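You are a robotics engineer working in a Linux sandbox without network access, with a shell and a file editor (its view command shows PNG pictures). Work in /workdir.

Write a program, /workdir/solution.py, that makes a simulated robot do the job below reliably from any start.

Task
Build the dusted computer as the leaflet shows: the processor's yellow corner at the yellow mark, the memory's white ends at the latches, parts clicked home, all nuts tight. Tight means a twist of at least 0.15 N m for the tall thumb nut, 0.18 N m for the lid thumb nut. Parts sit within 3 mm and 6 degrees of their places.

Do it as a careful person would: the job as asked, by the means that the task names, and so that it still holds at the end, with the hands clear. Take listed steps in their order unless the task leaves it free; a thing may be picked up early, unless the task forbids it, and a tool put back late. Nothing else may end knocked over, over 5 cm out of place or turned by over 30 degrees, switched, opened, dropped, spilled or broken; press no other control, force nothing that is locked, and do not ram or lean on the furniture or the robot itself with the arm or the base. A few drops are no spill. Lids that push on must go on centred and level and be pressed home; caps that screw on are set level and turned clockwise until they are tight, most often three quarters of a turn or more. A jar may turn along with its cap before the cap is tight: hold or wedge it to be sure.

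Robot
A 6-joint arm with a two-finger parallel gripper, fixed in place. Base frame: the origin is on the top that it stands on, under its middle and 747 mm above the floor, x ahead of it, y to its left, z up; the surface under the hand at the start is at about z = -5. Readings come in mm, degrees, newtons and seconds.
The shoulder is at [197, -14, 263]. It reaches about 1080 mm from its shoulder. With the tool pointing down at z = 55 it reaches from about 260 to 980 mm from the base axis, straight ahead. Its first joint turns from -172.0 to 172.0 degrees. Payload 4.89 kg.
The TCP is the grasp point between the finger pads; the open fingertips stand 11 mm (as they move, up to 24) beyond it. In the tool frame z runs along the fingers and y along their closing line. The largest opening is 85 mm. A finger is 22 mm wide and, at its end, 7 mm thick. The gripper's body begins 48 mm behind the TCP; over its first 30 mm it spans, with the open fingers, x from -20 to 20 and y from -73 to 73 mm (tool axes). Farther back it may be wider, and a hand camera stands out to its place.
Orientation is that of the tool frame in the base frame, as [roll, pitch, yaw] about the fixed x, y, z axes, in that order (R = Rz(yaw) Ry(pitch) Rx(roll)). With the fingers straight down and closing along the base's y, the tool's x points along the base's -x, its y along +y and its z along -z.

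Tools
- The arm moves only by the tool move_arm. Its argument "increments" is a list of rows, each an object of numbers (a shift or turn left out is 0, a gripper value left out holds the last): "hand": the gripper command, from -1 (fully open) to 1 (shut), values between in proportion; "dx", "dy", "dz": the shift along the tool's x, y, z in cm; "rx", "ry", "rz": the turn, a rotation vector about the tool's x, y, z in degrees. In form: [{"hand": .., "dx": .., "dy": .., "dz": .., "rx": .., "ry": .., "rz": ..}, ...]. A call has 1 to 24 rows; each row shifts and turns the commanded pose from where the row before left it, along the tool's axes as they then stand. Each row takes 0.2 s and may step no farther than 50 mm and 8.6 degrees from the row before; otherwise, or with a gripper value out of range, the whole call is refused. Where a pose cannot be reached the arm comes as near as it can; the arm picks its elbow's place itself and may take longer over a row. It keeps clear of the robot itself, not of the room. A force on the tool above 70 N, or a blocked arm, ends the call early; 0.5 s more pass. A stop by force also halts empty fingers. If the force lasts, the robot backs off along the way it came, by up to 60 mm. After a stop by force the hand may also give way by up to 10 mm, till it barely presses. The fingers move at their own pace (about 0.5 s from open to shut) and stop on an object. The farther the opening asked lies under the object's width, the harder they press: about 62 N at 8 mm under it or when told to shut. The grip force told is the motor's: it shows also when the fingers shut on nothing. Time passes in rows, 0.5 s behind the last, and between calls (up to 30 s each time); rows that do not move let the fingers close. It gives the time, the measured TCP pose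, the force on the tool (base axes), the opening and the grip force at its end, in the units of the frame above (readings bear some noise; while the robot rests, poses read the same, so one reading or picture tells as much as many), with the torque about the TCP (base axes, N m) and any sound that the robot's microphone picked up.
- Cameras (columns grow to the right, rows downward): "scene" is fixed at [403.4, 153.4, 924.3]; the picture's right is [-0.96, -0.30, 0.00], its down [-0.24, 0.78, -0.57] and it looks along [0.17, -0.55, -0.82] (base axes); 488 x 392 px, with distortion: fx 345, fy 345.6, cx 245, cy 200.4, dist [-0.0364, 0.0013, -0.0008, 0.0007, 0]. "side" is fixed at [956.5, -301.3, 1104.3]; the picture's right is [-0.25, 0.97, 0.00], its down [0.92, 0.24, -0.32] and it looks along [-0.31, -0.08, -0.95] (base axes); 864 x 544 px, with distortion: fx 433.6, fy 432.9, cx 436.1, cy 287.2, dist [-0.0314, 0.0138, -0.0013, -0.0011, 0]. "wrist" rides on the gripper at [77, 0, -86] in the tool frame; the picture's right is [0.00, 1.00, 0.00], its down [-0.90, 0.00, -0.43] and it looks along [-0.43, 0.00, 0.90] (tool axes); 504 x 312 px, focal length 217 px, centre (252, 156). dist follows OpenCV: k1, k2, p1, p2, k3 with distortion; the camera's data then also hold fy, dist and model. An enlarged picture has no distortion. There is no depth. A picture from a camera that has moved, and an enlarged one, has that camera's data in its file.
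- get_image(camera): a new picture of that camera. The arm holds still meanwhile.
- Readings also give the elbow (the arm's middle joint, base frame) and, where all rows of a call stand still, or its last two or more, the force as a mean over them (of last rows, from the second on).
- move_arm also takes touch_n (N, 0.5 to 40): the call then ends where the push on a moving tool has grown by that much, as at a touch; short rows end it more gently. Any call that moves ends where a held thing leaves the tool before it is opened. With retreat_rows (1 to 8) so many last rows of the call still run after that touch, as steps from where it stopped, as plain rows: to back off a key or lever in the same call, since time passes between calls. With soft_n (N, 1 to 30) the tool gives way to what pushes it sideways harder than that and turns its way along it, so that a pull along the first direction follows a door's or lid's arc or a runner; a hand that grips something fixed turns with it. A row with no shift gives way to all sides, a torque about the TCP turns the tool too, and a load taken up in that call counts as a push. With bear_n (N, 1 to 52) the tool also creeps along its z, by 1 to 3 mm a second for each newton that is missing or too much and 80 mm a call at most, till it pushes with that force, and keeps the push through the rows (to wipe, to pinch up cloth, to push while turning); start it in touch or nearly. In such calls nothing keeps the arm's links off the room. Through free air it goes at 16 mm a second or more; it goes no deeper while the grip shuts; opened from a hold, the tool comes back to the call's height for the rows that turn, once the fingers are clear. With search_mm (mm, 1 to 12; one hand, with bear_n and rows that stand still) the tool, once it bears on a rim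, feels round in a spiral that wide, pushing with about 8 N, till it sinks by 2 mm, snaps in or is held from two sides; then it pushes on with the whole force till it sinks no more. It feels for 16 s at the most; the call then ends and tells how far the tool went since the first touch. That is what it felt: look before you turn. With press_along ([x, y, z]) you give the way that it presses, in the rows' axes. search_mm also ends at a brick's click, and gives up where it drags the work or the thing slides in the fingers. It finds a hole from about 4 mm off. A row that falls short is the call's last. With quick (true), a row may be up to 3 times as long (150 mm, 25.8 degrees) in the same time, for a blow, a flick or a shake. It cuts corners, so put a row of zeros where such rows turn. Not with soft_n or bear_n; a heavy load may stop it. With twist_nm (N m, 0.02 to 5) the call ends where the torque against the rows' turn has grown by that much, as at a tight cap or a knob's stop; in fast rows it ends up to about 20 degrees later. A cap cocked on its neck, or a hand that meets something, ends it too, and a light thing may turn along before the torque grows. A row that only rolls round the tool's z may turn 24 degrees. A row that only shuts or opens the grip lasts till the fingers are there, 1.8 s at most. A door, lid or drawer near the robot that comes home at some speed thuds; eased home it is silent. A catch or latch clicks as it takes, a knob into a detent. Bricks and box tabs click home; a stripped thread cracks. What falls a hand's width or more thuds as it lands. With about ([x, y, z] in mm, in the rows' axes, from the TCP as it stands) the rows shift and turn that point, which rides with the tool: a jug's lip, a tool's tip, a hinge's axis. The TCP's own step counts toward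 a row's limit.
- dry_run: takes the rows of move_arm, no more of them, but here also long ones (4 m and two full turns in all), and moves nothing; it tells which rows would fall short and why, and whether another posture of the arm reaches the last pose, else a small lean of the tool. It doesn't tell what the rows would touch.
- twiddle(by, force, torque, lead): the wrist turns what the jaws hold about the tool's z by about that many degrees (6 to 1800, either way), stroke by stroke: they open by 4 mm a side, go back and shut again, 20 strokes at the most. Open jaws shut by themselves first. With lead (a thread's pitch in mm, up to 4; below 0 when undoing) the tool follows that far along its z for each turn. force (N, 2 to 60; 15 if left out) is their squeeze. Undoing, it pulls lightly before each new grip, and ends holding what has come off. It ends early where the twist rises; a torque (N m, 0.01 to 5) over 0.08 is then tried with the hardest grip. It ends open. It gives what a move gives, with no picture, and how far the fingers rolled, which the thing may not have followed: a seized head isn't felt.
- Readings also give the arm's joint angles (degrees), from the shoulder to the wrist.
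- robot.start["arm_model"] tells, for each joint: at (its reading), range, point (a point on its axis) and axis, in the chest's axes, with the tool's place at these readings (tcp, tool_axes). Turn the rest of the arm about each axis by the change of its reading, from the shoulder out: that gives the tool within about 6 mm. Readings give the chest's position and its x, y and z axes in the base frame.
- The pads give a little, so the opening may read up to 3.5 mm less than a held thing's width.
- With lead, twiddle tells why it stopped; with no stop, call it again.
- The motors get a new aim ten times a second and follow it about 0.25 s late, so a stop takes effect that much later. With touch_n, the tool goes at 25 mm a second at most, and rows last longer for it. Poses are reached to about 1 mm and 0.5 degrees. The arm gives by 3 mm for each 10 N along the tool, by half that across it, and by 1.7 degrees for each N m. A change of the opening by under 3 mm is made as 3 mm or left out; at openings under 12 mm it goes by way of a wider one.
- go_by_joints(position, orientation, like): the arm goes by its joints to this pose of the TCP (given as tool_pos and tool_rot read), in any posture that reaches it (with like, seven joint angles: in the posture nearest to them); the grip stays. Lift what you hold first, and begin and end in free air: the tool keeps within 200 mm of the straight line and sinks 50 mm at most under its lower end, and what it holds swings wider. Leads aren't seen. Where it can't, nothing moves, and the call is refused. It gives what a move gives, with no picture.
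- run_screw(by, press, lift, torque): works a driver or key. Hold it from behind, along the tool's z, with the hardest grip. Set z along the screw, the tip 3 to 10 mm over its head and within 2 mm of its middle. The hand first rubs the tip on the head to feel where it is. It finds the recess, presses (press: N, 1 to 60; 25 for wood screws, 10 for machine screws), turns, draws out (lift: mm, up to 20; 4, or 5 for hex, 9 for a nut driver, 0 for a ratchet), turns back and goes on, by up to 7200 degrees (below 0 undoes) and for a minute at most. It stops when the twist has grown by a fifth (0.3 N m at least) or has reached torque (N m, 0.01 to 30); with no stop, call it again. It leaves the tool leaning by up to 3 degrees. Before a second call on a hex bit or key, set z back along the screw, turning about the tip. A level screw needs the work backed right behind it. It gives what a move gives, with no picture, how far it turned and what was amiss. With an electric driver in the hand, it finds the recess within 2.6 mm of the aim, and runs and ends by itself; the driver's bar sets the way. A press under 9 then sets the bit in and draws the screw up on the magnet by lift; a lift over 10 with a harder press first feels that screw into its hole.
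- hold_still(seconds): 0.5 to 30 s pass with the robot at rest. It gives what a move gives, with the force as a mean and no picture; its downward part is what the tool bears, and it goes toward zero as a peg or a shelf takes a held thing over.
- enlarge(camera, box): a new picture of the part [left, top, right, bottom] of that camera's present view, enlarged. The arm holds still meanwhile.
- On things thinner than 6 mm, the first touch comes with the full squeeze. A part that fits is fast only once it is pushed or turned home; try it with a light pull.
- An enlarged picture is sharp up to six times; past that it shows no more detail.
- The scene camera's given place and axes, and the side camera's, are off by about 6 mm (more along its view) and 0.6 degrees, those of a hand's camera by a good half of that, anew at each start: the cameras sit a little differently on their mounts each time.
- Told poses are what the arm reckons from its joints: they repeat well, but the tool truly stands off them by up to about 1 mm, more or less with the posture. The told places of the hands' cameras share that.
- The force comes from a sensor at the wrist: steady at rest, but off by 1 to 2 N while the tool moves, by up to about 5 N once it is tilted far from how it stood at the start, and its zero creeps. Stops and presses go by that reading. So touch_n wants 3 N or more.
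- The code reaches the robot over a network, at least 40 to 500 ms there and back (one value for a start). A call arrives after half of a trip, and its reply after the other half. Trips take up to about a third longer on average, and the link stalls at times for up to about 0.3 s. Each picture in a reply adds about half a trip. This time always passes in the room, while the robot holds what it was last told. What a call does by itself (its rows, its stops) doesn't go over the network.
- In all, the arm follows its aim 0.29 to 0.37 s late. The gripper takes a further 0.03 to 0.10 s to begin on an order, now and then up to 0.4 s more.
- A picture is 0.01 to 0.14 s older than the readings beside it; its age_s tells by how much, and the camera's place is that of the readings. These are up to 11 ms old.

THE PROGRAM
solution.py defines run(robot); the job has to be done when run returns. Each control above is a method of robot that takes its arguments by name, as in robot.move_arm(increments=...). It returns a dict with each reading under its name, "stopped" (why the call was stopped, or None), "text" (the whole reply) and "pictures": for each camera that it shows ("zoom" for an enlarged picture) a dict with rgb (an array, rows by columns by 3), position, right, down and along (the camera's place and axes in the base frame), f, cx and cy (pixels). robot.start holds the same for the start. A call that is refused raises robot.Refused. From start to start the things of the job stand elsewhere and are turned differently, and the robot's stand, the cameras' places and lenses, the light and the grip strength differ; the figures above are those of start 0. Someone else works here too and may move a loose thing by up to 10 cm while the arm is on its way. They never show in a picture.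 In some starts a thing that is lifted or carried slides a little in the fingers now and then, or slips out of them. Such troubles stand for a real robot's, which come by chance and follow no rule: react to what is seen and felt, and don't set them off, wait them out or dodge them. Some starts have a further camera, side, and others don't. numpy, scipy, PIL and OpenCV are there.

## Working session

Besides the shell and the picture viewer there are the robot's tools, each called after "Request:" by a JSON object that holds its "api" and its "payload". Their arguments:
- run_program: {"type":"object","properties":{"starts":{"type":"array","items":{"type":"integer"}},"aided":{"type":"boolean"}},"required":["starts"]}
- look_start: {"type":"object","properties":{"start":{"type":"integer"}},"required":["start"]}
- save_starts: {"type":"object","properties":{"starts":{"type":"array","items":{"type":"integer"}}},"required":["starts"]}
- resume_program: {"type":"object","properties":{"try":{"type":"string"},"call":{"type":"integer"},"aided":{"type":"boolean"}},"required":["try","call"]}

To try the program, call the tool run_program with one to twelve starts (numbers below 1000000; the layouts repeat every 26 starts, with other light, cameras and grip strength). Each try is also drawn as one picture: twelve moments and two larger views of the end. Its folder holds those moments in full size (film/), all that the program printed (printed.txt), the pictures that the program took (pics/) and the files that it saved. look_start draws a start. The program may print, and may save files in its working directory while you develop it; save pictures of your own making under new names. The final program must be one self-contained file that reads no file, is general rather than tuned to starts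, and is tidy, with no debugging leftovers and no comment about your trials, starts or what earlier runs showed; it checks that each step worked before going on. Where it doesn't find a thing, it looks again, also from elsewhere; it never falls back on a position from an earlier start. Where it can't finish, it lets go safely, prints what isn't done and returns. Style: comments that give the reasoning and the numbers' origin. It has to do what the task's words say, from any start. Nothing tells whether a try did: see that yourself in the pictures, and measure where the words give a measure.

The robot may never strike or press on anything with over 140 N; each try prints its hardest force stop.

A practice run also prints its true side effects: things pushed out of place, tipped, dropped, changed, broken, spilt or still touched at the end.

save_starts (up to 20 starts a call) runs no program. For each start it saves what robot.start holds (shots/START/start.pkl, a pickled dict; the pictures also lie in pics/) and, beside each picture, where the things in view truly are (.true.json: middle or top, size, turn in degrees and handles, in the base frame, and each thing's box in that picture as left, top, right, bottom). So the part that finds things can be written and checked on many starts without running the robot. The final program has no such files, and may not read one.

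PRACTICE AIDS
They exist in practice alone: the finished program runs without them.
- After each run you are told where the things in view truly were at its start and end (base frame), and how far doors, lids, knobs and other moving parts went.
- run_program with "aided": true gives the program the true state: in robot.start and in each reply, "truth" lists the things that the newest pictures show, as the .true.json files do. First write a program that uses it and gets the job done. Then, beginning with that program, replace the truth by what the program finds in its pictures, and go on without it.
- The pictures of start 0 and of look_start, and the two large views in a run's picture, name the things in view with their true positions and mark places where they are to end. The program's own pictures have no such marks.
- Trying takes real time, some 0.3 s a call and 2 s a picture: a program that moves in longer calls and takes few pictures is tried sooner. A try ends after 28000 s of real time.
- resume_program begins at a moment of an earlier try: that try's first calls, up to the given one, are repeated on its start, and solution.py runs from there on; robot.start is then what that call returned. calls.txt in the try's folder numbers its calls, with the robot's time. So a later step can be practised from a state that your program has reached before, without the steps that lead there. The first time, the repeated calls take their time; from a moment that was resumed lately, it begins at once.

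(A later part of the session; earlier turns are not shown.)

```bash
cd /workdir && wc src/*.py && ls runs | tail -30
```

```text
    16     72    453 src/00_head.py
    82    209   1781 src/10_geometry.py
   123    749   5907 src/20_shape.py
   301   1979  15641 src/30_vision.py
   143   1106   8828 src/35_search.py
    62    425   3483 src/40_kinematics.py
   264   1656  11139 src/50_things.py
   258   1809  13457 src/55_kit.py
   170    959   8240 src/60_arm.py
   268   1914  15098 src/70_bench.py
   314   2049  17867 src/75_eyes.py
   347   1737  15756 src/80_builder.py
  2348  14664 117650 total
028_start46
028_start50
028_start52
029_start2
029_start4
029_start5
029_start50
029_start7
029_start9
030_start4
031_start1
031_start10
031_start12
031_start24
031_start4
031_start5
032_start114
032_start116
032_start117
032_start118
032_start119
032_start120
032_start122
032_start123
032_start125
032_start126
032_start127
032_start129
033_start120
034_start120
```

```bash
cd /workdir && cat src/00_head.py src/40_kinematics.py src/50_things.py src/55_kit.py
```

```text
"""Build the open frame computer in the order of its leaflet.

Everything is located by fitting the kit's known shapes to the hand camera's
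pictures. Each part is looked at before it is gripped, again in the hand above
its place, and once more after it has been built in.
"""

import itertools
from contextlib import suppress
from functools import cached_property, lru_cache

import cv2
import numpy as np
from scipy.spatial.transform import Rotation


# -------------------------------------------------------------- kinematics

class Kinematics:
    """Closed-form joint angles for the posture that the arm starts in (elbow up, wrist outward)."""

    def __init__(self, start):
        model = start["arm_model"]
        points = np.array(model["point"]) + start["chest position"]
        across = np.array(model["axis"][1])
        in_plane = points - np.outer(points @ across, across)
        self.root = points[0]
        self.upper_arm, self.forearm = norm(in_plane[3] - in_plane[1]), norm(in_plane[4] - in_plane[3])
        tcp = np.add(model["tcp"], start["chest position"])
        self.sideways = (tcp - self.root) @ across
        self.wrist = abs((tcp - points[4]) @ model["axis"][5])
        self.hand = abs((tcp - points[5]) @ model["axis"][6])
        self.low, self.high = np.array(model["range"]).T

    def solve(self, T):
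        """Joint angles, the reach left over and the links from the elbow on as (from, to, radius), or None."""
        tool_x, _, tool_z, tcp = T[:3].T
        wrist = tcp - self.hand * tool_z - self.root
        if norm(wrist[:2]) < self.sideways + 40:
            return None
        swing = np.arctan2(wrist[1], wrist[0]) - np.arcsin(self.sideways / norm(wrist[:2]))
        out, across = np.array([np.cos(swing), np.sin(swing), 0]), np.array([-np.sin(swing), np.cos(swing), 0])
        pitch = np.arctan2(-tool_z @ out, -tool_z[2])
        link = np.cos(pitch) * out - np.sin(pitch) * Z
        end = wrist - self.wrist * link - self.sideways * across
        bend = (end @ end - self.upper_arm ** 2 - self.forearm ** 2) / (2 * self.upper_arm * self.forearm)
        if abs(bend) >= 1:
            return None
        elbow = np.arccos(bend)
        shoulder = np.arctan2(end @ out, end[2]) - np.arctan2(self.forearm * np.sin(elbow),
                                                              self.upper_arm + self.forearm * bend)
        roll = np.arctan2(-tool_x @ np.cross(tool_z, link), -tool_x @ link)
        joints = np.degrees([swing, shoulder, 0, elbow, shoulder + elbow - pitch, np.arccos(tool_z @ across), roll])
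        if (joints < self.low).any() or (joints > self.high).any():
            return None
        knee = self.upper_arm * (np.sin(shoulder) * out + np.cos(shoulder) * Z)
        side = self.sideways * across
        links = [(knee + side, knee + side, 75), (knee, end, 45), (end - 15 * across, end + side, 42),
                 (end + side - 15 * link, wrist, 42), (wrist - 15 * tool_z, wrist + 90 * tool_z, 42)]
        links = [(self.root + a, self.root + b, radius) for a, b, radius in links]
        return joints, self.upper_arm + self.forearm - norm(end), links

    def tool_at(self, joints):
        swing, shoulder, _, elbow, wrist, splay, roll = np.radians(joints)
        out, across = np.array([np.cos(swing), np.sin(swing), 0]), np.array([-np.sin(swing), np.cos(swing), 0])

        def ray(angle):
            return np.sin(angle) * out + np.cos(angle) * Z

        pitch = shoulder + elbow - wrist
        link = ray(pitch + np.pi / 2)
        tool_z = np.cos(splay) * across - np.sin(splay) * ray(pitch)
        tool_x = -np.cos(roll) * link - np.sin(roll) * np.cross(tool_z, link)
        tcp = (self.root + self.upper_arm * ray(shoulder) + self.forearm * ray(shoulder + elbow)
               + self.sideways * across + self.wrist * link + self.hand * tool_z)
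        return pose(np.array([tool_x, np.cross(tool_z, tool_x), tool_z]).T, tcp)


# ------------------------------------------------------------------ things
# Sizes are those of the kit, measured in close-up pictures. Each part's own
# frame has z up as it is built in, with the origin under its middle.

def frame_shape():
    s = Shape(3)
    s.box(0, 0, 259.6, 199.6, 0, 7, top_only=True)
    s.box(-25, 0, 170, 170, 14, 16, top_only=True)  # main board
    for i, j in CORNERS:
        s.rod(120 * i, 90 * j, 6, 8, 90)  # post
        if i == j:
            s.rod(120 * i, 90 * j, 3, 90, 103)  # stud for the lid
        corner = np.array([-40 + 22 * i, 18 + 22 * j, 24])  # guide of the processor's socket
        s.line(corner, corner - 10 * i * X)
        s.line(corner, corner - 10 * j * Y)
    s.box(-40, 18, 44, 44, 16, 20.9)  # processor's socket
    s.rect(-40, 18, 33.9, 33.9, 20.9)
    s.rect(-40, 18, 13.8, 13.8, 20.9)
    for y in (-26, 62):
        s.rod(-40, y, 2, 26, 42.6)  # stud for the heat sink
    for x in (18, 44):
        s.box(x, 12, 8.2, 139.8, 16, 24.4)  # memory slot
        s.box(x, -60.3, 7.9, 4.7, 16, 29)  # its latch
    s.box(-60, -70, 31.8, 8.3, 16, 24.5)  # card slot
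    s.box(22, -75, 55.8, 13.8, 16, 27)  # power socket
    s.box(94, 0, 14.1, 107, 8, 32)  # drive bay
    for y, width, top in ((-31, 17.8, 31.7), (-6, 16, 41.8), (18, 16, 41.8), (50, 31.8, 27.7)):
        s.box(-101.4, y, 19, width, 16, top, top_only=True)  # port
    for k in range(7):
        s.rod(-82, 12 * k - 20, 2.8, 16, 23.7, top_only=True)  # capacitor
    s.spot("green", *lattice((-8, 4), (-55, -20, 20, 50, 80), (16,)), *lattice((-70, -55), (-55, -30, 60, 80), (16,)),
           *lattice((-104, -85, -30), (-79, -55), (16,)), *lattice((31, 56), (-40, 70), (16,)))
    s.spot("dark", *lattice((67, 124), (-70, -25, 25, 70), (8,)), *lattice((-95, -30, 30, 95), (-95, 95), (8,)),
           *lattice((-125,), (-70, -50, 75), (8,)))
    s.beside("not dark", *lattice((-136, 136), (-70, 0, 70), (4,)), *lattice((-95, 0, 95), (-106, 106), (4,)))
    s.spot("grey", (-101, -31, 32), (-101, -6, 42), (-101, 18, 42), (-101, 44, 28), (-101, 58, 28))
    return s


def holder_shape():
    s = Shape(3)
    s.box(0, 0, 249.4, 149.4, 0, 16)
    s.rect(90, -35, 10.6, 53, 16)  # the spare slot; the others are hidden by what stands in them
    s.solid(90, 40, 27, 27, 16, 25)  # the processor's pedestal
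    s.spot("pale", *lattice((5, 55, 115), (-66, 66), (16,)), (60, 0, 16), (115, 0, 16), (-25, -68, 16), (-25, 68, 16))
    s.beside("red", *lattice((-104, -64), (-40, 5, 55), (34,)))
    s.beside("blue", (30, -20, 50), (30, 10, 50))
    return s


def leaflet_shape():
    """The sloping sheet's lowest row of pictures, which is what a view from above the work shows."""
    def on_sheet(*points):
        return list(apply(shift(0, -96.5, 5.7) @ turn(X, 60), np.array([(x, y, 0) for x, y in points])))

    s = Shape(4)
    for a, b in itertools.pairwise(on_sheet((-209.5, 95), (-209.5, 0), (209.5, 0), (209.5, 95))):
        s.line(a, b)
    s.loop(on_sheet((-66.5, 87.5), (3.5, 72.5), (5.5, 51), (-15, 12), (-86.5, 30), (-85, 51)))
    s.loop(on_sheet((78, 13), (163, 13), (163, 78.3), (78, 78.3)))
    s.spot("paper", *on_sheet(*itertools.product((-105, 20, 62, 180), (20, 45, 70)), (-170, 6), (-45, 5), (120, 5)))
    s.spot("ink", *on_sheet((-62, 37), (-40, 21), (-10, 45), (82, 45), *itertools.product((100, 150), (17, 75))))
    return s


def leaflet_bulk():
    """The sloping leaflet as a stair of boxes."""
    s = Shape(1)
    for k in range(1, 9):
        front = -100 + 150 * (k - 1) / 8
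        s.solid(0, (front + 100) / 2, 430, 100 - front, 0, 272 * k / 8)
    return s


def wall_shape():
    """The wall behind the table, from the middle of the mat's front rim."""
    s = Shape(1)
    s.solid(0, 675 + 200, 4000, 400, -100, 2000)
    return s


def stand_shape():
    """The robot's own plate, mast and first joint, and the unseen room behind them, in the base frame."""
    s = Shape(1)
    s.solid(20, -48, 295, 370, -20, 112)
    s.solid(-80, -175, 40, 40, 0, 1200, True)
    s.solid(60, 0, 140, 140, 0, 340, True)
    s.solid(-140 - 200, 0, 400, 800, -100, 2000)
    return s


def processor_shape():
    s = Shape(1)
    s.box(0, 0, 37.5, 37.5, 0, 1.6)
    s.box(0, 0, 32.8, 32.8, 1.6, 4.2)
    s.line((-15.8, -4.5, 4.4), (-4.5, -15.8, 4.4))
    s.spot("gold", (-13, -13, 4.7), (-13.5, -10, 4.7), (-10, -13.5, 4.7))
    s.spot("pale", (0, 0, 4.7), (12, 12, 4.7), (12, -12, 4.7), (-12, 12, 4.7))
    s.spot("green", *lattice((-17.8, 17.8), (-10, 10), (1.9,)), *lattice((-10, 10), (-17.8, 17.8), (1.9,)),
           *lattice((-10, 10), (-10, 10), (0,)))
    return s


def sink_shape():
    s = Shape(1.2)
    s.box(0, 0, 51.8, 52, 0, 24.1)
    s.box(0, 0, 17.9, 103.4, 0, 2.9)
    for y in (-44, 44):
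        s.ring(0, y, 2.77, 2.9)
    for i, j in CORNERS:
        s.rod(20 * i, 20 * j, 1.55, 24.1, 28.8)
    s.spot("striped", *lattice((-20, 0, 20), (-20, 0, 20), (24.1,)), *lattice((-25.9, 25.9), (-10, 10), (17,)))
    s.spot("pale", *lattice((-6, 6), (-49, -43, -37, 37, 43, 49), (0, 3)))
    s.beside("not striped", *lattice((-25, 25), (-45, 45), (0,)), *lattice((-42, 42), (-15, 15), (12,)))
    return s


def fan_shape():
    s = Shape(1.2)
    s.box(0, 0, 49.9, 49.9, 0, 13.8)
    s.ring(0, 0, 8.5, 13.8)  # label
    for z in (0, 13.8):
        s.ring(0, 0, 22.5, z)
        for i, j in CORNERS:
            s.ring(20 * i, 20 * j, 2, z)
    s.spot("pale", (0, 0, 14), *lattice((-4.5, 4.5), (-4.5, 4.5), (14,)))
    s.spot("not pale", *lattice((-12, 12), (-6, 6), (14,)), *lattice((-6, 6), (-12, 12), (14,)), (0, 0, 0))
    s.spot("dark", *lattice((-22, 22), (-15, 15, -22, 22), (14,)), *lattice((-15, 15), (-22, 22), (0, 14)))
    s.beside("not dark", *lattice((-31, 31), (-10, 0, 10), (7,)), *lattice((-10, 0, 10), (-31, 31), (7,)))
    return s


def tall_nut_shape():
    s = Shape(1)
    s.rod(0, 0, 12.45, 26, 36.9)
    s.rod(0, 0, 7, 0, 26)
    s.ring(0, 0, 2.2, 0)
    s.ring(0, 0, 2.2, 36.9)
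    s.spot("gold", *lattice((3,), (-4.5, 0, 4.5), (2, 10, 20)), *lattice((3,), (-10, 0, 10), (28, 35)))
    s.beside("not gold", *lattice((0,), (-11, 11), (2, 9, 16)), *lattice((0,), (-5, 5), (-6, 45)),
           *lattice((0,), (-17, 17), (31,)))
    return s


def lid_nut_shape():
    s = Shape(1)
    s.rod(0, 0, 14, 4.2, 15)
    s.solid(0, 0, 16, 16, 0, 4.2, True)
    s.ring(0, 0, 8, 0)
    s.ring(0, 0, 3.2, 0)
    s.ring(0, 0, 3.2, 15)
    s.spot("blue", *(apply(turn(Z, angle), (10, 0, 13.5)) for angle in range(0, 360, 45)))
    s.beside("not blue", *lattice((-16, 16), (-16, 16), (6,)), (22, 0, 6), (-22, 0, 6), (0, 22, 6), (0, -22, 6))
    return s


def memory_shape():
    s = Shape(4)
    s.box(0, 0, 7.1, 133, 7.5, 34)
    s.solid(0, 0, 1.6, 133, 0, 7.5)  # contacts
    s.rect(0, 0, 1.6, 133, 0)
    s.loop([(-3.55, -52.3, 11), (-3.55, -52.3, 34), (3.55, -52.3, 34), (3.55, -52.3, 11)])  # rim of the white end
    s.spot("red", *lattice((0,), (-46, -20, 10, 40, 56, 62), (34,)), *lattice((-3.5, 3.5), (-40, 10, 60), (25,)))
    s.spot("gold", *lattice((-0.8, 0.8), (-40, 0, 40), (4,)))
    s.spot("pale", (0, -57, 34), (0, -62, 34), (3.5, -59, 25), (-3.5, -59, 25))
    return s


def card_shape():
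    s = Shape(2.5)
    s.box(0, 0, 69.5, 4.9, 8, 49.7)
    s.box(-26, 0, 17.8, 11.7, 26, 42.2)  # port
    s.box(0, 0, 25, 1.6, 0, 8)
    s.spot("gold", *lattice((-9, 1, 9), (-0.8, 0.8), (4,)))
    s.spot("blue", *lattice((-28, 0, 28), (0,), (49.7,)), *lattice((0, 26), (-2.5, 2.5), (20, 34)))
    s.spot("grey", *lattice((-30, -22), (-5.9, 5.9), (34,)), *lattice((-26,), (-4.3, 4.3), (42.2,)))
    return s


def power_shape():
    s = Shape(1)
    s.box(0, 0, 51.1, 8.4, 0, 12)
    s.box(0, 0, 48, 10, 12, 35.9)
    s.spot("orange", *lattice((-19, 0, 19), (-5, 5), (17, 31)), (-15, 0, 36), (15, 0, 36))
    s.spot("grey", *lattice((-20, 0, 20), (-4.2, 4.2), (6,)))
    s.beside("not orange", (0, 0, 45), (0, 0, -9), (32, 0, 24), (-32, 0, 24))
    return s


def drive_shape():
    s = Shape(3)
    s.box(0, 0, 7, 99.8, 0, 69.9)
    for x in (-3.5, 3.5):
        s.loop([(x, -35, 27.6), (x, 35, 27.6), (x, 35, 63.7), (x, -35, 63.7)])  # label
    s.spot("grey", *lattice((0,), (-40, 0, 40), (70,)), *lattice((-3.5, 3.5), (-43, 43), (20, 60)))
    s.spot("pale", *lattice((-3.5, 3.5), (-31, 31), (44, 60)))
    return s


def lid_shape():
    s = Shape(2.5)
    for z in (0, 4):
        s.rect(0, 0, 259.5, 199.5, z)
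    s.rect(0, 0, 211.8, 156, 4)  # window
    s.box(0, 0, 78, 15, 4.5, 26.5)  # handle
    for k in (-1, 1):
        s.solid(117.83 * k, 0, 23.85, 199.5, 0, 4)
        s.solid(0, 88.87 * k, 259.5, 21.75, 0, 4)
        s.ring(120 * k, 90 * k, 3.8, 4)
    s.spot("dark", *lattice((0, -28, 28), (0,), (26.5,)), *lattice((-118, 118), (-60, 0, 60), (4,)),
           *lattice((-100, -50, 0, 50, 100), (-89, 89), (4,)))
    s.beside("not dark", *lattice((-80, 0, 80), (-55, 55), (4,)))
    return s


def lid_bulk():
    s = lid_shape()
    s.solid(0, 0, 212, 156, 0, 4)  # the pane, which does not show
    return s


def fingertip(opening):
    """How far the fingertips stand beyond the TCP: they swing on links 57 mm long."""
    return np.sqrt(57.15 ** 2 - (opening / 2 - 4.9) ** 2) - 32.4


def finger_links(opening):
    """One finger's links as (from, to) in the tool's y and z, with their half width in x."""
    knuckle = np.array([opening / 2 + 7.5, fingertip(opening) - 43])
    joint = knuckle + (17.5, -7)
    return ((knuckle, np.array([13, -77]), 19.5), (knuckle, joint, 14),
            (joint, np.array([60, -65 - opening / 4]), 13))


def hand_shape(opening):
    """The fingers as the hand's camera sees them, in the tool frame."""
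    s = Shape(1)
    tip = fingertip(opening)
    for side in (-1, 1):
        s.solid(0, side * (opening / 2 + 3.6), 22, 7.2, tip - 37.5, tip)
        s.solid(0, side * (opening / 2 + 10.5), 15, 7.5, tip - 40, tip - 5.5)
        for a, b, half_width in finger_links(opening):
            for y, z in np.linspace(a, b, 2 + int(norm(b - a) / 15)):
                s.solid(0, side * y, 2 * half_width, 17, z - 9, z + 9)
    return s


@lru_cache(maxsize=None)
def hand_balls(opening):
    """The hand as balls (x, y, z, radius) in the tool frame."""
    tip = fingertip(opening)
    finger = [lattice((-11, 11), opening / 2 + np.array([0, 7]), tip - np.array([0, 10, 20]), (0,)),  # its edges
              lattice((-7.5, 0, 7.5), (opening / 2 + 3.5,), tip - np.arange(3.5, 38, 7.5), (3.5,)),
              lattice((-3.5, 3.5), (opening / 2 + 10.5,), tip - np.arange(10, 38, 8), (3.5,))]
    for a, b, half_width in finger_links(opening):
        for y, z in np.linspace(a, b, 2 + int(norm(b - a) / 12)):
            finger.append(lattice((7 - half_width, half_width - 7), (y,), (z,), (7,)))
    finger = np.vstack(finger)
    body = [lattice((0,), (-26, 0, 26), (-80, -95), (17,)), lattice((0,), (-12, 12), (-63,), (16,)),
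            lattice((0,), (0,), (-122, -145), (42,)), lattice((-42,), (-9, 9), (-95, -108), (18,)),
            [(81, 0, -97, 22), (55, 0, -112, 10)]]  # palm, motor, its side box, camera on its bracket
    return np.vstack([finger, finger * (1, -1, 1, 1), *body])


# ------------------------------------------------------------------- grips

OPEN = 85  # the jaws' widest opening
HALF_PAD = 11  # half the width of a finger
MOST_LEAN = 72  # of the tool; beyond it the wrist comes too near the table


class Grip:
    """A way to hold a part. T is the tool's pose in the part's frame.

    The jaws come with spare mm of room. If they come askew, they turn the part straight as they shut.
    """

    def __init__(self, fingertips, width, spare=12, cost=0, askew=0):
        self.T = fingertips @ shift(z=-fingertip(width))
        self.coming = turn(Z, askew) @ self.T
        self.width, self.opening, self.cost = width, min(width + spare + abs(askew), OPEN), cost + 5 * abs(askew)


def top_grips(width, point, headings, leans=(0,), depth=0, floor=1.8, **more):
    """Grips on an upright part: the fingertips reach depth beyond a point, but stay above floor.

    A heading is the camera's side, and a lean tips the fingers that way.
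    """
    grips = []
    for heading, lean in itertools.product(headings, leans):
        tips = turn(Z, heading) @ shift(*point) @ turn(X, 180) @ turn(Y, lean) @ shift(z=depth)
        tips[2, 3] = max(tips[2, 3], floor + HALF_PAD * abs(tips[2, 0]))
        grips.append(Grip(tips, width, **more))
    return grips


def slot_grips(width, height, headings, **more):
    """Grips for pressing a part into a slot: straight from above, unless the arm cannot get there so."""
    return [grip for lean in (0, -12, 12, -24, 24)
            for grip in top_grips(width, (0, 0, height), headings, (lean,), cost=4 * abs(lean), **more)]


ACROSS_X, ACROSS_Y, ALL_ROUND = (90, 270), (0, 180), range(0, 360, 20)
# Beyond 926 mm from its first joint, and close to it, the arm only gets there with the tool leaning.
FORWARD = (0, *range(10, 71, 5))
LEANS = (*FORWARD, *range(-10, -51, -5))


class Pinch:
    """Two opposite faces of a part. They are those across the y of a box with a pose T and a size."""

    def __init__(self, T, size):
        self.T, self.size = T, np.array(size, float)

    def grips(self, shape, grounds, askews, cramped):
        """Grips that keep the fingers above some grounds.

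        A ground is a row that, times a point of the part, gives the point's height above that ground.
        For a cramped place there are many more grips, and the jaws come less wide open.
        """
        grounds, width = np.array(grounds) @ self.T, self.size[1]
        face = self.size * lattice(np.arange(-0.475, 0.5, 0.05), (0,), np.arange(-0.475, 0.5, 0.05))
        whole = self.size[0] * self.size[2]
        spare, spacing, steps = (6.5, 1.5, 11) if cramped else (11, max(8, self.size[::2].max() / 4), 7)
        steps = np.linspace(-0.5, 0.5, steps)
        for tool in (turn(Y, angle) for angle in range(0, 360, 15 if cramped else 5)):
            side, way = tool[:3, 0], tool[:3, 2]
            if max(angle_between(way, -ground[:3]) for ground in grounds) > MOST_LEAN:
                continue
            tips = self.size * lattice(steps, (0,), steps)
            for *up, offset in grounds:
                lowest = tips @ up + offset - HALF_PAD * abs(side @ up) - (width / 2 + 7) * abs(up[1])
                tips += np.outer(np.maximum(-lowest, 0), (up[0], 0, up[2])) / (1 - up[1] ** 2)
            offsets = face - tips[:, None]
            area = whole * ((abs(offsets @ side) < HALF_PAD) & (abs(offsets @ way + 15) < 15)).mean(1)
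            # A grip is the better the more the pads cover, up to 150 square mm, and the nearer it is to the middle.
            costs = 30 * np.maximum(1 - area / min(150, 0.7 * whole), 0) + norm(tips - 4 * way) / 4
            costs[area < 6] = np.inf
            while costs.min() < 42 and (cramped or (costs < np.inf).mean() > 1 / 8):
                tip, cost = tips[costs.argmin()], costs.min()
                costs[norm(tips - tip) < spacing] = np.inf
                for flip in (0, 180):
                    grips = [Grip(self.T @ shift(*tip) @ tool @ turn(Z, flip), width, spare, cost, askew)
                             for askew in askews]
                    balls = hand_balls(width)
                    if (shape.distance(apply(grips[0].T, balls[:, :3])) > balls[:, 3] - 0.6).all():
                        yield from grips


def box_pinches(middle, size, axes):
    orders = [np.roll([0, 1, 2], 1 - "xyz".index(axis)) for axis in axes]
    return [Pinch(pose(np.eye(3)[:, order], middle), np.array(size)[order]) for order in orders]


def round_pinches(width, foot, top):
    return [Pinch(flat(0, 0, (foot + top) / 2, heading), (0.4 * width, width, top - foot))
            for heading in range(0, 180, 30)]


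# --------------------------------------------------------------------- kit

# How far a thing may be from where it is thought to be: along and about its x, y and z.
ON_THE_MAT = (4, 4, 1.5, 0.03, 0.03, 5)  # or beside it, 2 mm lower
AS_FOUND = (1.5, 1.5, 0.1, 0.3, 0.3, 1.5)
ON_THE_PEDESTAL = (3, 3, 0.3, 0.03, 0.03, 4)
LEANING_IN_X, LEANING_IN_Y = (0.4, 1.5, 0.1, 0.02, 3, 0.5), (1.5, 0.4, 0.1, 3, 0.02, 0.5)  # in the holder's slots
ANY_TURN = 1  # the period of a round thing
UPRIGHT = np.eye(4)
TIPPING = 0.36  # the slant at which the processor, set on its edge, tips face up by itself


def tips_over(rest):
    return np.isclose(rest[2, 2], TIPPING / np.hypot(1, TIPPING))


class Thing:
    """Something on the table; T is the pose in which it was last seen.

    period is the turn about its z after which it is the same. It can rest upright or with one of its
    own directions ups upward; rests are the poses that it then has on a level plane.
    """

    def __init__(self, name, shape, period=360, ups=(), usual=0, bulk=None):
        self.name, self.shape, self.period, self.bulk = name, shape, period, bulk or shape
        self.rests = [UPRIGHT]
        for up in ups:
            tipped = turn(X, 180) if up[2] == -1 else turn(unit(np.cross(up, Z)), angle_between(up, Z))
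            middle = apply(tipped, self.corners().mean(0))
            self.rests.append(shift(*-middle[:2], -apply(tipped, shape.points)[:, 2].min()) @ tipped)
        self.usual = self.rests[usual]
        self.T, self.missing, self.doubt = None, True, ON_THE_MAT
        self.on = None  # the thing that carries it

    def corners(self, margin=0.0):
        """The corners of a box round it, in its own frame."""
        return lattice(*zip(self.shape.points.min(0) - margin, self.shape.points.max(0) + margin))

    def rank(self, T):
        """The number of the rest that is nearest to a pose."""
        return int(np.argmax([rest[2, :3] @ T[2, :3] for rest in self.rests]))

    @property
    def rest(self):
        return self.rests[self.rank(self.T)]

    @property
    def lie(self):
        """Its pose without the tilt that a fit, or the play in a slot, gives it."""
        if self.doubt is AS_FOUND and angle_between(self.rest[2, :3], self.T[2, :3]) > 2.5:
            return self.T
        return level(self.T @ inv(self.rest)) @ self.rest

    @property
    def middle(self):
        return apply(self.T, self.corners().mean(0))


class Seat:
    """Where a part goes: T is its pose in a base. It begins to go in at depth above that, and
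    meets resistance at catch above it at the most."""

    def __init__(self, base, T, depth, catch=0.0):
        self.base, self.T, self.depth, self.catch = base, T, depth, catch

    def turned(self, angle):
        return Seat(self.base, self.T @ turn(Z, angle), self.depth, self.catch)

    @property
    def pose(self):
        return self.T if self.base is None else self.base.T @ self.T


class Part(Thing):
    """A thing to build in, which it is by one of its grips.

    If it lies so that none of these can be had, it is taken by one of its pinches and put down in a better
    place or rest. berth is its seat in the holder, and play how exactly it sits there. pitch is a nut's.
    """

    def __init__(self, name, shape, seat, grips, pinches, berth=None, play=None, snaps=False, pitch=0, **more):
        super().__init__(name, shape, **more)
        self.seat, self.grips, self.pinches = seat, grips, pinches
        self.berth, self.play, self.snaps, self.pitch = berth, play, snaps, pitch
        self.built = False

    @property
    def seats(self):
        """Its seat in each turn in which it fits."""
        return [self.seat.turned(angle) for angle in range(0, 360, max(self.period, 30))]

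    def seat_reached(self):
        """The seat that it is in, or only has to be pressed or turned into; else None."""
        for seat in self.seats:
            miss = to_twist(inv(seat.pose) @ self.T)
            if (norm(miss[:2]) < 2 and miss[2] < seat.catch + 2 and norm(miss[3:5]) < 6
                    and abs(miss[5]) < (16 if self.period == ANY_TURN else 5)):
                return seat
        return None

    def is_berthed(self):
        """Whether it is in its place in the holder, if perhaps leaning."""
        return self.berth is not None and np.less(apart(self.berth.pose, self.T), np.add((4, 4), self.berth.depth)).all()

    def fetching_grips(self, T, rest, depth, cramped):
        """Grips for taking it from a pose and putting it down in a rest, depth deep in a slot."""
        heights = apply(T, self.shape.points)[:, 2]
        floor = min(1.8, 0.15 * np.ptp(heights))
        grounds = [T[2] - (0, 0, 0, heights.min() + floor), rest[2] - (0, 0, 0, depth + floor)]
        askews = (0, -7, 7, -14, 14, -21, 21) if T[2, 2] > 0.99 and self.period != ANY_TURN and not cramped else (0,)
        return [grip for pinch in self.pinches for grip in pinch.grips(self.shape, grounds, askews, cramped)]


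def kit(frame, holder):
    """The parts in the order of the leaflet. Their rests are listed from the handiest to the least handy."""
    def in_frame(x, y, z, depth, catch=0.0):
        return Seat(frame, shift(x, y, z), depth, catch)

    def in_holder(x, heading=0):
        return Seat(holder, flat(x, 0, 3, heading), 13)

    sides = (X, -X, Y, -Y, -Z)
    # The gaps between the socket's guides are no wider than a finger, but a leaning finger's corner fits in.
    processor = Part("processor", processor_shape(), in_frame(-40, 18, 21, 3),
                     top_grips(37.5, (5.3, 0, 0), ACROSS_X + ACROSS_Y, (13, 25), floor=-0.8, spare=10),
                     box_pinches((0, 0, 0.9), (37.5, 37.5, 1.8), "xy"),
                     Seat(holder, shift(90, 40, 25), 0), ON_THE_PEDESTAL,
                     ups=[*(unit(side + TIPPING * Z) for side in sides[:4]), -Z])
    sink = Part("heat sink", sink_shape(), in_frame(-40, 18, 25.6, 17),
                top_grips(51.8, (0, 0, 17), ACROSS_X, FORWARD, depth=6),
                box_pinches((0, 0, 14), (51.8, 52, 20), "xy"), period=180, ups=(X, -X, -Z))
    tall_nuts = [Part("tall nut", tall_nut_shape(), in_frame(-40, y, 28.5, 14.1, 4.5),
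                      top_grips(24.9, (0, 0, 27.5), ALL_ROUND), round_pinches(24.9, 26, 37) + round_pinches(14, 0, 14),
                      pitch=0.7, period=ANY_TURN, ups=((0.978, 0, 0.208), -Z), usual=1)  # on the rims of head and foot
                 for y in (-26, 62)]
    fan = Part("fan", fan_shape(), Seat(sink, shift(z=24.1), 5, 5),
               top_grips(49.9, (0, 0, 7), ACROSS_X + ACROSS_Y, FORWARD, depth=4),
               box_pinches((0, 0, 7), (49.9, 49.9, 13.8), "xy"), snaps=True, period=90, ups=sides)
    sticks = [Part("memory stick", memory_shape(), in_frame(x, 12, 18, 11, 7.5),
                   slot_grips(7.1, 20, ACROSS_X, spare=7),
                   box_pinches((0, 0, 22), (7.1, 133, 24), "x") + box_pinches((0, 0, 17), (4, 120, 34), "z"),
                   in_holder(berth), LEANING_IN_X, snaps=True, ups=(Y, -Y, X, -X, -Z))
              for x, berth in ((18, -104), (44, -64))]
    card = Part("network card", card_shape(), in_frame(-60, -70, 18, 6.5, 7.5), slot_grips(4.9, 32, ACROSS_Y),
                box_pinches((0, 0, 29), (69.5, 4.9, 42), "xy") + box_pinches((0, 0, 25), (25, 3, 49.7), "z"),
                in_holder(30, -90), LEANING_IN_Y, snaps=True, ups=sides)
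    power = Part("power module", power_shape(), in_frame(22, -75, 18, 9, 9.5),
                 top_grips(48, (0, 0, 21), ACROSS_X, spare=8),
                 box_pinches((0, 0, 24), (48, 10, 24), "xy") + box_pinches((0, 0, 18), (48, 8.4, 35.9), "z"),
                 snaps=True, period=180, ups=(Y, -Y, X, -X, -Z), usual=1)
    drive = Part("drive", drive_shape(), in_frame(94, 0, 12, 20, 2), slot_grips(7, 50, ACROSS_X),
                 box_pinches((0, 0, 35), (7, 99.8, 69.9), "xz"),
                 in_holder(-20), LEANING_IN_X, snaps=True, period=180, ups=(Y, -Y, X, -X, -Z))
    handle = dict(point=(0, 0, 18), leans=LEANS, floor=6.5)
    lid = Part("lid", lid_shape(), in_frame(0, 0, 90, 14),
               [grip for askew in (0, -6, 6)
                for grip in top_grips(16, headings=ACROSS_Y, depth=8, spare=16, cost=15 * abs(askew), askew=askew, **handle)]
               + top_grips(79, headings=ACROSS_X, cost=60, **handle),
               box_pinches((0, 0, 17), (79, 16, 21), "xy"), period=180, bulk=lid_bulk())
    lid_nuts = [Part("lid nut", lid_nut_shape(), in_frame(120 * side, 90 * side, 94, 10, 3.3),
                     top_grips(28, (0, 0, 4.5), ALL_ROUND), round_pinches(28, 4.2, 15),
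                     pitch=1.0, period=ANY_TURN, ups=(X, -Z)) for side in (1, -1)]
    return [processor, sink, *tall_nuts, fan, *sticks, card, power, drive, lid, *lid_nuts]
```

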